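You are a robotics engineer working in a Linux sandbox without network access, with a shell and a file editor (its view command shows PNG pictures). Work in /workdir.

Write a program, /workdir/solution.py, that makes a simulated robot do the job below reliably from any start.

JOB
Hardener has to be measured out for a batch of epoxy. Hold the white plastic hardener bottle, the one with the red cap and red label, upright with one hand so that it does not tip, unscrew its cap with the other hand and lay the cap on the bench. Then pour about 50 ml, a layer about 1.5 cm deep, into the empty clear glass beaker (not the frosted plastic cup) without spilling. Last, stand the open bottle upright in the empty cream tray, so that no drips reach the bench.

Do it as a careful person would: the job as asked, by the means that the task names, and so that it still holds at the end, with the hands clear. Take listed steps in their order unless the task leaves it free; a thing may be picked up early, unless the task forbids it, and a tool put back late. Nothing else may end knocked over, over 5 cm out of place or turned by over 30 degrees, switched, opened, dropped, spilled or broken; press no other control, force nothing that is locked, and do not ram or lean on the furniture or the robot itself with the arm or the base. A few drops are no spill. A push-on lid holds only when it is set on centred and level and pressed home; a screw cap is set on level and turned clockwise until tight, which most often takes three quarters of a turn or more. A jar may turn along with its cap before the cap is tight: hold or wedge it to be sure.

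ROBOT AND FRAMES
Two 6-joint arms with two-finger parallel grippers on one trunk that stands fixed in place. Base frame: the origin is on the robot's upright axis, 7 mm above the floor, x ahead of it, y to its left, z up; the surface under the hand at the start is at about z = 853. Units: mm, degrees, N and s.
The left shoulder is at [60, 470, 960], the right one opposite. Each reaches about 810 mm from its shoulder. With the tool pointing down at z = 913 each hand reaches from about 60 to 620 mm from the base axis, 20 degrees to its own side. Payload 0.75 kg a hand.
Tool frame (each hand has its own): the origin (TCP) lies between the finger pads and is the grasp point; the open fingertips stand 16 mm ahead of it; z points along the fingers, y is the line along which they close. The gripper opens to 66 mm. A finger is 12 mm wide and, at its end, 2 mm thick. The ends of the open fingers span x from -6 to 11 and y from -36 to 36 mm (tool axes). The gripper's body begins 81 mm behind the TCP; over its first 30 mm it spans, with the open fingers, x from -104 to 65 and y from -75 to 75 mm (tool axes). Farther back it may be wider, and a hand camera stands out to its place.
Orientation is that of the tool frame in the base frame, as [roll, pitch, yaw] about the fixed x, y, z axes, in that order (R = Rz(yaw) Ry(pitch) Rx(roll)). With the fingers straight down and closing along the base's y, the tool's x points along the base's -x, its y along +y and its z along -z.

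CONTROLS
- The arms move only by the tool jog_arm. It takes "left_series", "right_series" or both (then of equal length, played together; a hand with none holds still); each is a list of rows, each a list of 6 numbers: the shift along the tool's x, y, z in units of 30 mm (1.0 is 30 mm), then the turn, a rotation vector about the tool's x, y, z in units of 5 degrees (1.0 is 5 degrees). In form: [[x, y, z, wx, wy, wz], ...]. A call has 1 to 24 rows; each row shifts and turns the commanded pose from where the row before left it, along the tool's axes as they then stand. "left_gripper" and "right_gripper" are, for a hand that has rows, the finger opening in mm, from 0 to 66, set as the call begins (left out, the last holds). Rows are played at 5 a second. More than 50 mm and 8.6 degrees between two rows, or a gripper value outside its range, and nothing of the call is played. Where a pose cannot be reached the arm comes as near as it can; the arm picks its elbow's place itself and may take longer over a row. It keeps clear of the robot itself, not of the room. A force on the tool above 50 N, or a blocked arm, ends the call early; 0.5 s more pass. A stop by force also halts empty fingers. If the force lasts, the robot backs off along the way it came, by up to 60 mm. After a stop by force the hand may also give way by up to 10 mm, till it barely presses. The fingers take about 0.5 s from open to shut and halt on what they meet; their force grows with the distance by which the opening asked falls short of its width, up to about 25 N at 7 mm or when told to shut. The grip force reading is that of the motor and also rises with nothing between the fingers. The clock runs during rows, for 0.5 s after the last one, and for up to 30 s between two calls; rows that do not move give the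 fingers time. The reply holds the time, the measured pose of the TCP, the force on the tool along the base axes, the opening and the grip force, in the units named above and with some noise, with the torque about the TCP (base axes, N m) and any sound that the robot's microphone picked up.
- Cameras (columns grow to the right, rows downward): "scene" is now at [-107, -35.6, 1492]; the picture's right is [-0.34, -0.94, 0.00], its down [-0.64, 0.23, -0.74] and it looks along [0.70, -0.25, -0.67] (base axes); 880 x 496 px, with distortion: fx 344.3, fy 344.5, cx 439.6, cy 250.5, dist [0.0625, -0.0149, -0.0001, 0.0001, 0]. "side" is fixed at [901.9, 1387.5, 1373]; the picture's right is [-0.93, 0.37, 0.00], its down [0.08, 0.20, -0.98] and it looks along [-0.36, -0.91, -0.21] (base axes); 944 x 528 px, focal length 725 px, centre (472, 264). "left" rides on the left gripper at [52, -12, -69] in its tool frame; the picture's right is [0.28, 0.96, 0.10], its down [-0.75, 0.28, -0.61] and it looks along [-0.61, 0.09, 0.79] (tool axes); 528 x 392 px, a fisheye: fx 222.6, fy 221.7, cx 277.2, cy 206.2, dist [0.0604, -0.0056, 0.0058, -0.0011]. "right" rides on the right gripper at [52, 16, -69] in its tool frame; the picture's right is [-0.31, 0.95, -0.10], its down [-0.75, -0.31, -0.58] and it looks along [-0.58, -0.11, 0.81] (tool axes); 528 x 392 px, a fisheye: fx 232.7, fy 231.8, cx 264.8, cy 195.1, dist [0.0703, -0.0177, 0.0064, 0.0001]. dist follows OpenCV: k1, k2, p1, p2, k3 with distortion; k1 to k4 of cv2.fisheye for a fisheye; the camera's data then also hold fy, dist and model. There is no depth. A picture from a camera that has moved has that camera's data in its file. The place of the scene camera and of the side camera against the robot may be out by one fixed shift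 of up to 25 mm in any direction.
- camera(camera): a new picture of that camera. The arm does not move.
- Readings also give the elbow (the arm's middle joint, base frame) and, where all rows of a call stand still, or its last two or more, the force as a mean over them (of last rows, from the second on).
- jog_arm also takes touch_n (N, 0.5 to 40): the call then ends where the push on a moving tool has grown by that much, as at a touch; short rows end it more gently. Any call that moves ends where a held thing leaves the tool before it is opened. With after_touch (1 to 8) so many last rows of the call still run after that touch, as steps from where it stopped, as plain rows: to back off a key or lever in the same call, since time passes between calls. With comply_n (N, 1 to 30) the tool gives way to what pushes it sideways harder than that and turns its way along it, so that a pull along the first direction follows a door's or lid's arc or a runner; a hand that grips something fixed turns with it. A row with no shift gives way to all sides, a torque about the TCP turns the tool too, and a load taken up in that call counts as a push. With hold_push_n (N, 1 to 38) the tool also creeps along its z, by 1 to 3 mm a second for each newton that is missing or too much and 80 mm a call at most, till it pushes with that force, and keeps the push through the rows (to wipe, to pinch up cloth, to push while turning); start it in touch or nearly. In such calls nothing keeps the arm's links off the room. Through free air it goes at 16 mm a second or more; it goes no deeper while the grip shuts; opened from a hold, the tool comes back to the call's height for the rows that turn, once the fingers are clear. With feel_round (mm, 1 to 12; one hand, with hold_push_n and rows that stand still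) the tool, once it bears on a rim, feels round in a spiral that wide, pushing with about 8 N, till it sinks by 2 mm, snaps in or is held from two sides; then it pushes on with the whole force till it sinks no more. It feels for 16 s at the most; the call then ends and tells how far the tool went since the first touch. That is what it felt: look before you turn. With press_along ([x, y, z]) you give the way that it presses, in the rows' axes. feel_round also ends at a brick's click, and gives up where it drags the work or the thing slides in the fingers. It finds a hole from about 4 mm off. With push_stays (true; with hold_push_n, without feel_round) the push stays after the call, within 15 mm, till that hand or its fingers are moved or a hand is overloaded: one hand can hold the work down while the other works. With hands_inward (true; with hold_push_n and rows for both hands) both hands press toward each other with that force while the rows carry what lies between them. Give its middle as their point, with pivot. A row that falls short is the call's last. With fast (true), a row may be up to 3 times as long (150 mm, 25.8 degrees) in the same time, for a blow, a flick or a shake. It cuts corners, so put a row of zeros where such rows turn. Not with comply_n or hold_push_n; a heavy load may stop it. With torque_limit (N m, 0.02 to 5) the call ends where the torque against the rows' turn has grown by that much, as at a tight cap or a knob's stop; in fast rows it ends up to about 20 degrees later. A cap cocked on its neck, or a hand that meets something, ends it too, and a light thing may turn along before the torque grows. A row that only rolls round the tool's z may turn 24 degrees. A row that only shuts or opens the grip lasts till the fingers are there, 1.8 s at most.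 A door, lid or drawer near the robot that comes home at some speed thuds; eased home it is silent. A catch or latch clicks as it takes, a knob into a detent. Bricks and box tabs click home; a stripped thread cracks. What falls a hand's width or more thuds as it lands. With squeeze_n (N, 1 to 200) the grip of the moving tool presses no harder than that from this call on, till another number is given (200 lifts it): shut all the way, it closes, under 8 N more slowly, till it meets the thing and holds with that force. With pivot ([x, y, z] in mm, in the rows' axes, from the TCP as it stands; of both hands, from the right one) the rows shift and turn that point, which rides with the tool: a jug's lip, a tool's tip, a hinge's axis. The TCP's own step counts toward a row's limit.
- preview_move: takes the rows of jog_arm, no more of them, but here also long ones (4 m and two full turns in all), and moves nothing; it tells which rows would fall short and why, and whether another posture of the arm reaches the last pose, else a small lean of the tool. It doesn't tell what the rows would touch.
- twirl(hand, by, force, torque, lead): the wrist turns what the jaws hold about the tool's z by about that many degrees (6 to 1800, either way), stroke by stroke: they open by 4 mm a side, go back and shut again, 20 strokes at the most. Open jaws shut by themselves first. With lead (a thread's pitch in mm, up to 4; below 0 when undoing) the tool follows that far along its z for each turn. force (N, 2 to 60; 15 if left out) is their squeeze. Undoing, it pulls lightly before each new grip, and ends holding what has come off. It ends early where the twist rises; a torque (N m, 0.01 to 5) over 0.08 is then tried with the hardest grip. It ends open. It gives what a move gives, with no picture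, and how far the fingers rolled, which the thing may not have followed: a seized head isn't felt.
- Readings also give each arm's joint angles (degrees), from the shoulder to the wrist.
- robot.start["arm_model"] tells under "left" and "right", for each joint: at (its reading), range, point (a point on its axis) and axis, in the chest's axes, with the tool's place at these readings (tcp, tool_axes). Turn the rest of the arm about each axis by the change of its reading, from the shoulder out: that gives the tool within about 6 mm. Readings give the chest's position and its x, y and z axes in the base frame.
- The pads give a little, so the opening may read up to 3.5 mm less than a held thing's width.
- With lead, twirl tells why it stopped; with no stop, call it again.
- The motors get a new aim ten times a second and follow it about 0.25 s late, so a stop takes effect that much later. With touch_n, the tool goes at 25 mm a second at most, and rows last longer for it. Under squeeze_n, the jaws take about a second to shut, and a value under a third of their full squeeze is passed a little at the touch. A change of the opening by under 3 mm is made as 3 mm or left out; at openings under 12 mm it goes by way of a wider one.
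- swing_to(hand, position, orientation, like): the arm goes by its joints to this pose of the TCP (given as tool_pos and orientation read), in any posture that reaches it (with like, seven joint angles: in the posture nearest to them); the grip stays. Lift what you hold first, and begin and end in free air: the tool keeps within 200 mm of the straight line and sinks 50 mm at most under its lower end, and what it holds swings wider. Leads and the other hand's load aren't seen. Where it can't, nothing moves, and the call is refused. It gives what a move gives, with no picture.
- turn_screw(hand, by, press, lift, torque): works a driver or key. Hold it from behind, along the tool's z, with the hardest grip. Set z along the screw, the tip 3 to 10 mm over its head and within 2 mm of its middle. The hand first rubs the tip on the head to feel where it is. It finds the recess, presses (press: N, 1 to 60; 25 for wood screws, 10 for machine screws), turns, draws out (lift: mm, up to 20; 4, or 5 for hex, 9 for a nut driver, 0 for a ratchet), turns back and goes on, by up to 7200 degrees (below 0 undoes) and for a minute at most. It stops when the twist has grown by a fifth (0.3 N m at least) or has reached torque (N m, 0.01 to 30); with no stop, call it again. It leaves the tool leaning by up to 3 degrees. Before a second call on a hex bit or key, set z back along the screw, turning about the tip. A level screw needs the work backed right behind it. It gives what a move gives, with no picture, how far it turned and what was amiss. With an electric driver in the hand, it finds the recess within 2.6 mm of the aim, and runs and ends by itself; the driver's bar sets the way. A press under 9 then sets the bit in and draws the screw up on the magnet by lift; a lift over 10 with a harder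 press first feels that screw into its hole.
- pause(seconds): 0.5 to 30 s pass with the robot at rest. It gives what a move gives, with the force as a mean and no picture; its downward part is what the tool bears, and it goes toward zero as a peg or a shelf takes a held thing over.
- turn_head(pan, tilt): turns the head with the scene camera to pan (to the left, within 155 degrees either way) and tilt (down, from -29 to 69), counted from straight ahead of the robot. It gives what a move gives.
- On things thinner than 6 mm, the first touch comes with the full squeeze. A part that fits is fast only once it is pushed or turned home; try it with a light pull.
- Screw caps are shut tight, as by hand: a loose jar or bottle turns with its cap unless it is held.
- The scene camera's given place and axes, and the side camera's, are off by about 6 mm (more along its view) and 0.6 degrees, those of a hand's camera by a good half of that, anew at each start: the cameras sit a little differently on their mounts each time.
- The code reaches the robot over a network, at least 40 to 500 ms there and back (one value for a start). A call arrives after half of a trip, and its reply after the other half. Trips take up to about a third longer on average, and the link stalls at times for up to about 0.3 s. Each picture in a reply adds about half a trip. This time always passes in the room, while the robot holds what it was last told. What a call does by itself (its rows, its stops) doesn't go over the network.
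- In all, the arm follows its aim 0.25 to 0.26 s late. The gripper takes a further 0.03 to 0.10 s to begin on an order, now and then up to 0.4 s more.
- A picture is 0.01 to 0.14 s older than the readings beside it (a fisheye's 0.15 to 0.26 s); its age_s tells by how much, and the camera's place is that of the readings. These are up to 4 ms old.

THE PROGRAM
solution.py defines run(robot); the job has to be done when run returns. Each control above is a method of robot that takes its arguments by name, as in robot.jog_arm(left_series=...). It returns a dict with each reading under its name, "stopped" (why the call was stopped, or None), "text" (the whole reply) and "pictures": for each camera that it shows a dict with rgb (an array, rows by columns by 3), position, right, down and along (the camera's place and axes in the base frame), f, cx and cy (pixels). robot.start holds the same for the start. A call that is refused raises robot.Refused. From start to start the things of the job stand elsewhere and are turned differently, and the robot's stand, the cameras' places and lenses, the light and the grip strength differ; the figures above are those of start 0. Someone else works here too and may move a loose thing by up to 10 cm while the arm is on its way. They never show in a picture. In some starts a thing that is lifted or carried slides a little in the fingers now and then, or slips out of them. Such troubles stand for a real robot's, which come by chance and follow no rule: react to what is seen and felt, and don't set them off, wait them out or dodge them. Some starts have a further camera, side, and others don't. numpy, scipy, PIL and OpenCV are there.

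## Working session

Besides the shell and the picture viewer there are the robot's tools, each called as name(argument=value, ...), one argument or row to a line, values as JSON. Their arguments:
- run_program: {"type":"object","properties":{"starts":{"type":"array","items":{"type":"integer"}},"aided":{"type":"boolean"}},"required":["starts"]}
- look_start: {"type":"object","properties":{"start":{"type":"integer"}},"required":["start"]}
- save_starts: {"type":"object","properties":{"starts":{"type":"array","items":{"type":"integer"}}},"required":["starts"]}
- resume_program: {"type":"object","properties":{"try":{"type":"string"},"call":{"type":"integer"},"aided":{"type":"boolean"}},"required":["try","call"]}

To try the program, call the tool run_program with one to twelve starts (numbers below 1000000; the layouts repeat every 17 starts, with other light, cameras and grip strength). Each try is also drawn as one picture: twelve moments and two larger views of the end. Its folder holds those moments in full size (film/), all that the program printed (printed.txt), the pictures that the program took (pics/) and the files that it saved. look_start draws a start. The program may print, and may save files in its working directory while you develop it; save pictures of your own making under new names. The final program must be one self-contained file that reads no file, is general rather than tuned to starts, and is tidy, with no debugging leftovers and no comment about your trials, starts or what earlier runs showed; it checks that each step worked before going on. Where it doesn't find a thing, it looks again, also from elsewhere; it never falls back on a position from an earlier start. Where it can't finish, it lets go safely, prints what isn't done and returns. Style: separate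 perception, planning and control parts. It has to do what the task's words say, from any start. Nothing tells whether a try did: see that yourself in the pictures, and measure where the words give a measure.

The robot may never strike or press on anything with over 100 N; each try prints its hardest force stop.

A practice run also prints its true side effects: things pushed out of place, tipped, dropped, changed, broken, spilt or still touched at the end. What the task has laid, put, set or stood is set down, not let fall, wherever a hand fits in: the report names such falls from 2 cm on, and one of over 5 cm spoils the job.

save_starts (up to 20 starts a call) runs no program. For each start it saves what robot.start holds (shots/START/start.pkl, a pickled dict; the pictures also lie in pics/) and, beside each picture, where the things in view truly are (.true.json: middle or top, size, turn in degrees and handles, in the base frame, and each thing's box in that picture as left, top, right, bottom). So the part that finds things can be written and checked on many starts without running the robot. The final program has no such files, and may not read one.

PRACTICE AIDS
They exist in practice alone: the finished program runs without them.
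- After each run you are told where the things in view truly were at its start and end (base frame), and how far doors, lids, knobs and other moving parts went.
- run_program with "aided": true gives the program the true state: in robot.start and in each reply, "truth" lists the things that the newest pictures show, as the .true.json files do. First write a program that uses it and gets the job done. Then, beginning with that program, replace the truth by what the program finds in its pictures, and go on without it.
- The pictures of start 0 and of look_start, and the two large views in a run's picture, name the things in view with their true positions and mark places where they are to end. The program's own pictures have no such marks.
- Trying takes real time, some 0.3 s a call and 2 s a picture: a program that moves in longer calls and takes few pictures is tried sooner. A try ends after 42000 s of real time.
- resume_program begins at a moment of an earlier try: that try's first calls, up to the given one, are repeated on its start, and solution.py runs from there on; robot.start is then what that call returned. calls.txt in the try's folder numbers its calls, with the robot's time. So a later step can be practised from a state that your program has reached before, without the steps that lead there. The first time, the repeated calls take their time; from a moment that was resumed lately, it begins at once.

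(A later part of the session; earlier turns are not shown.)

View /tmp/a.png

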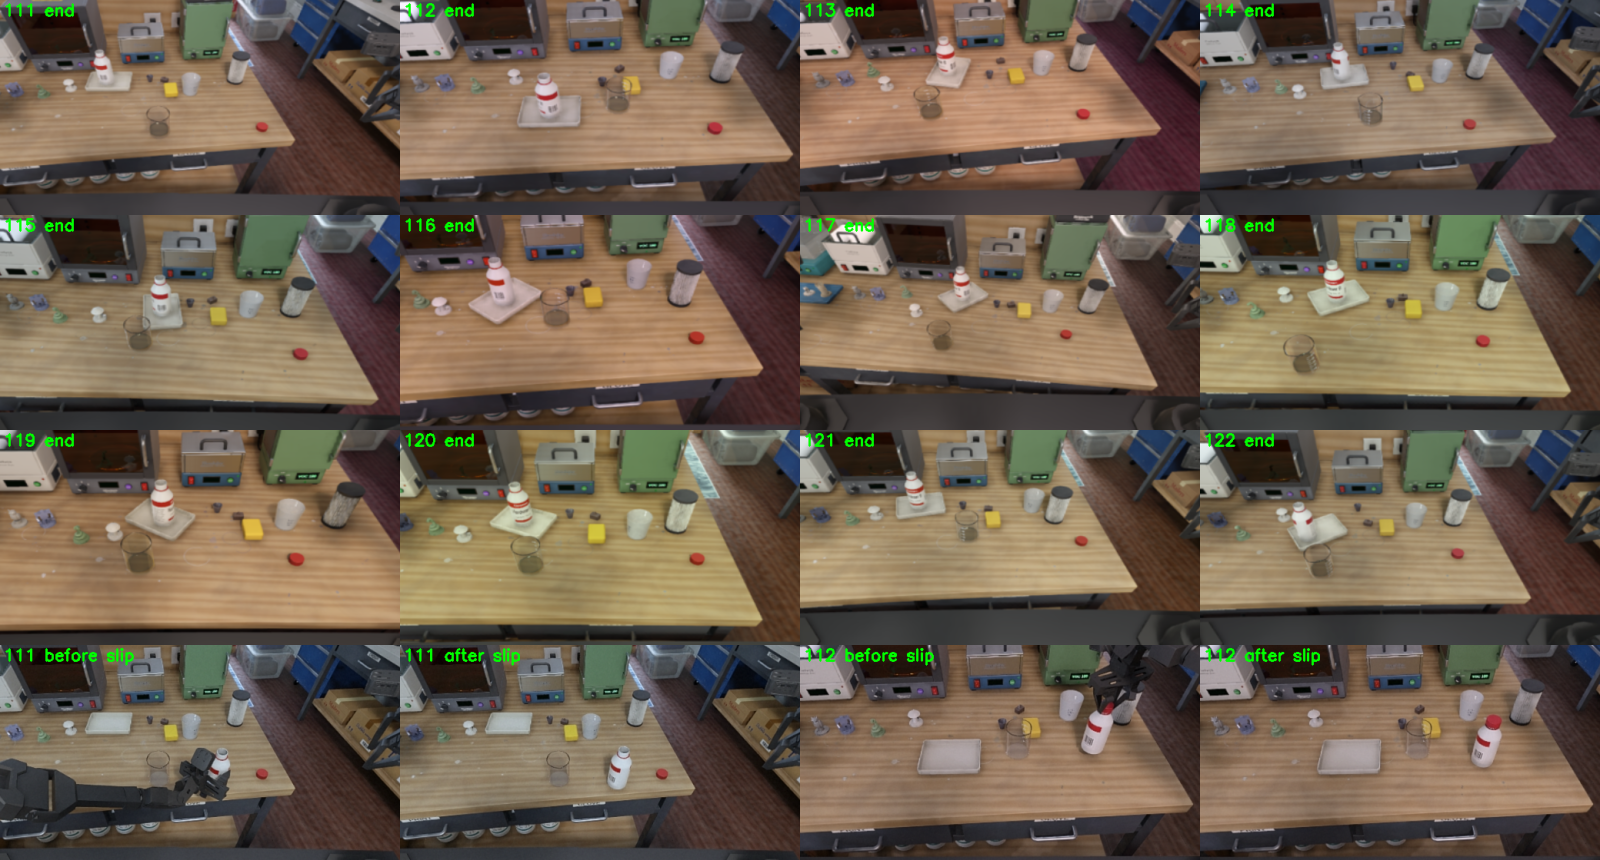

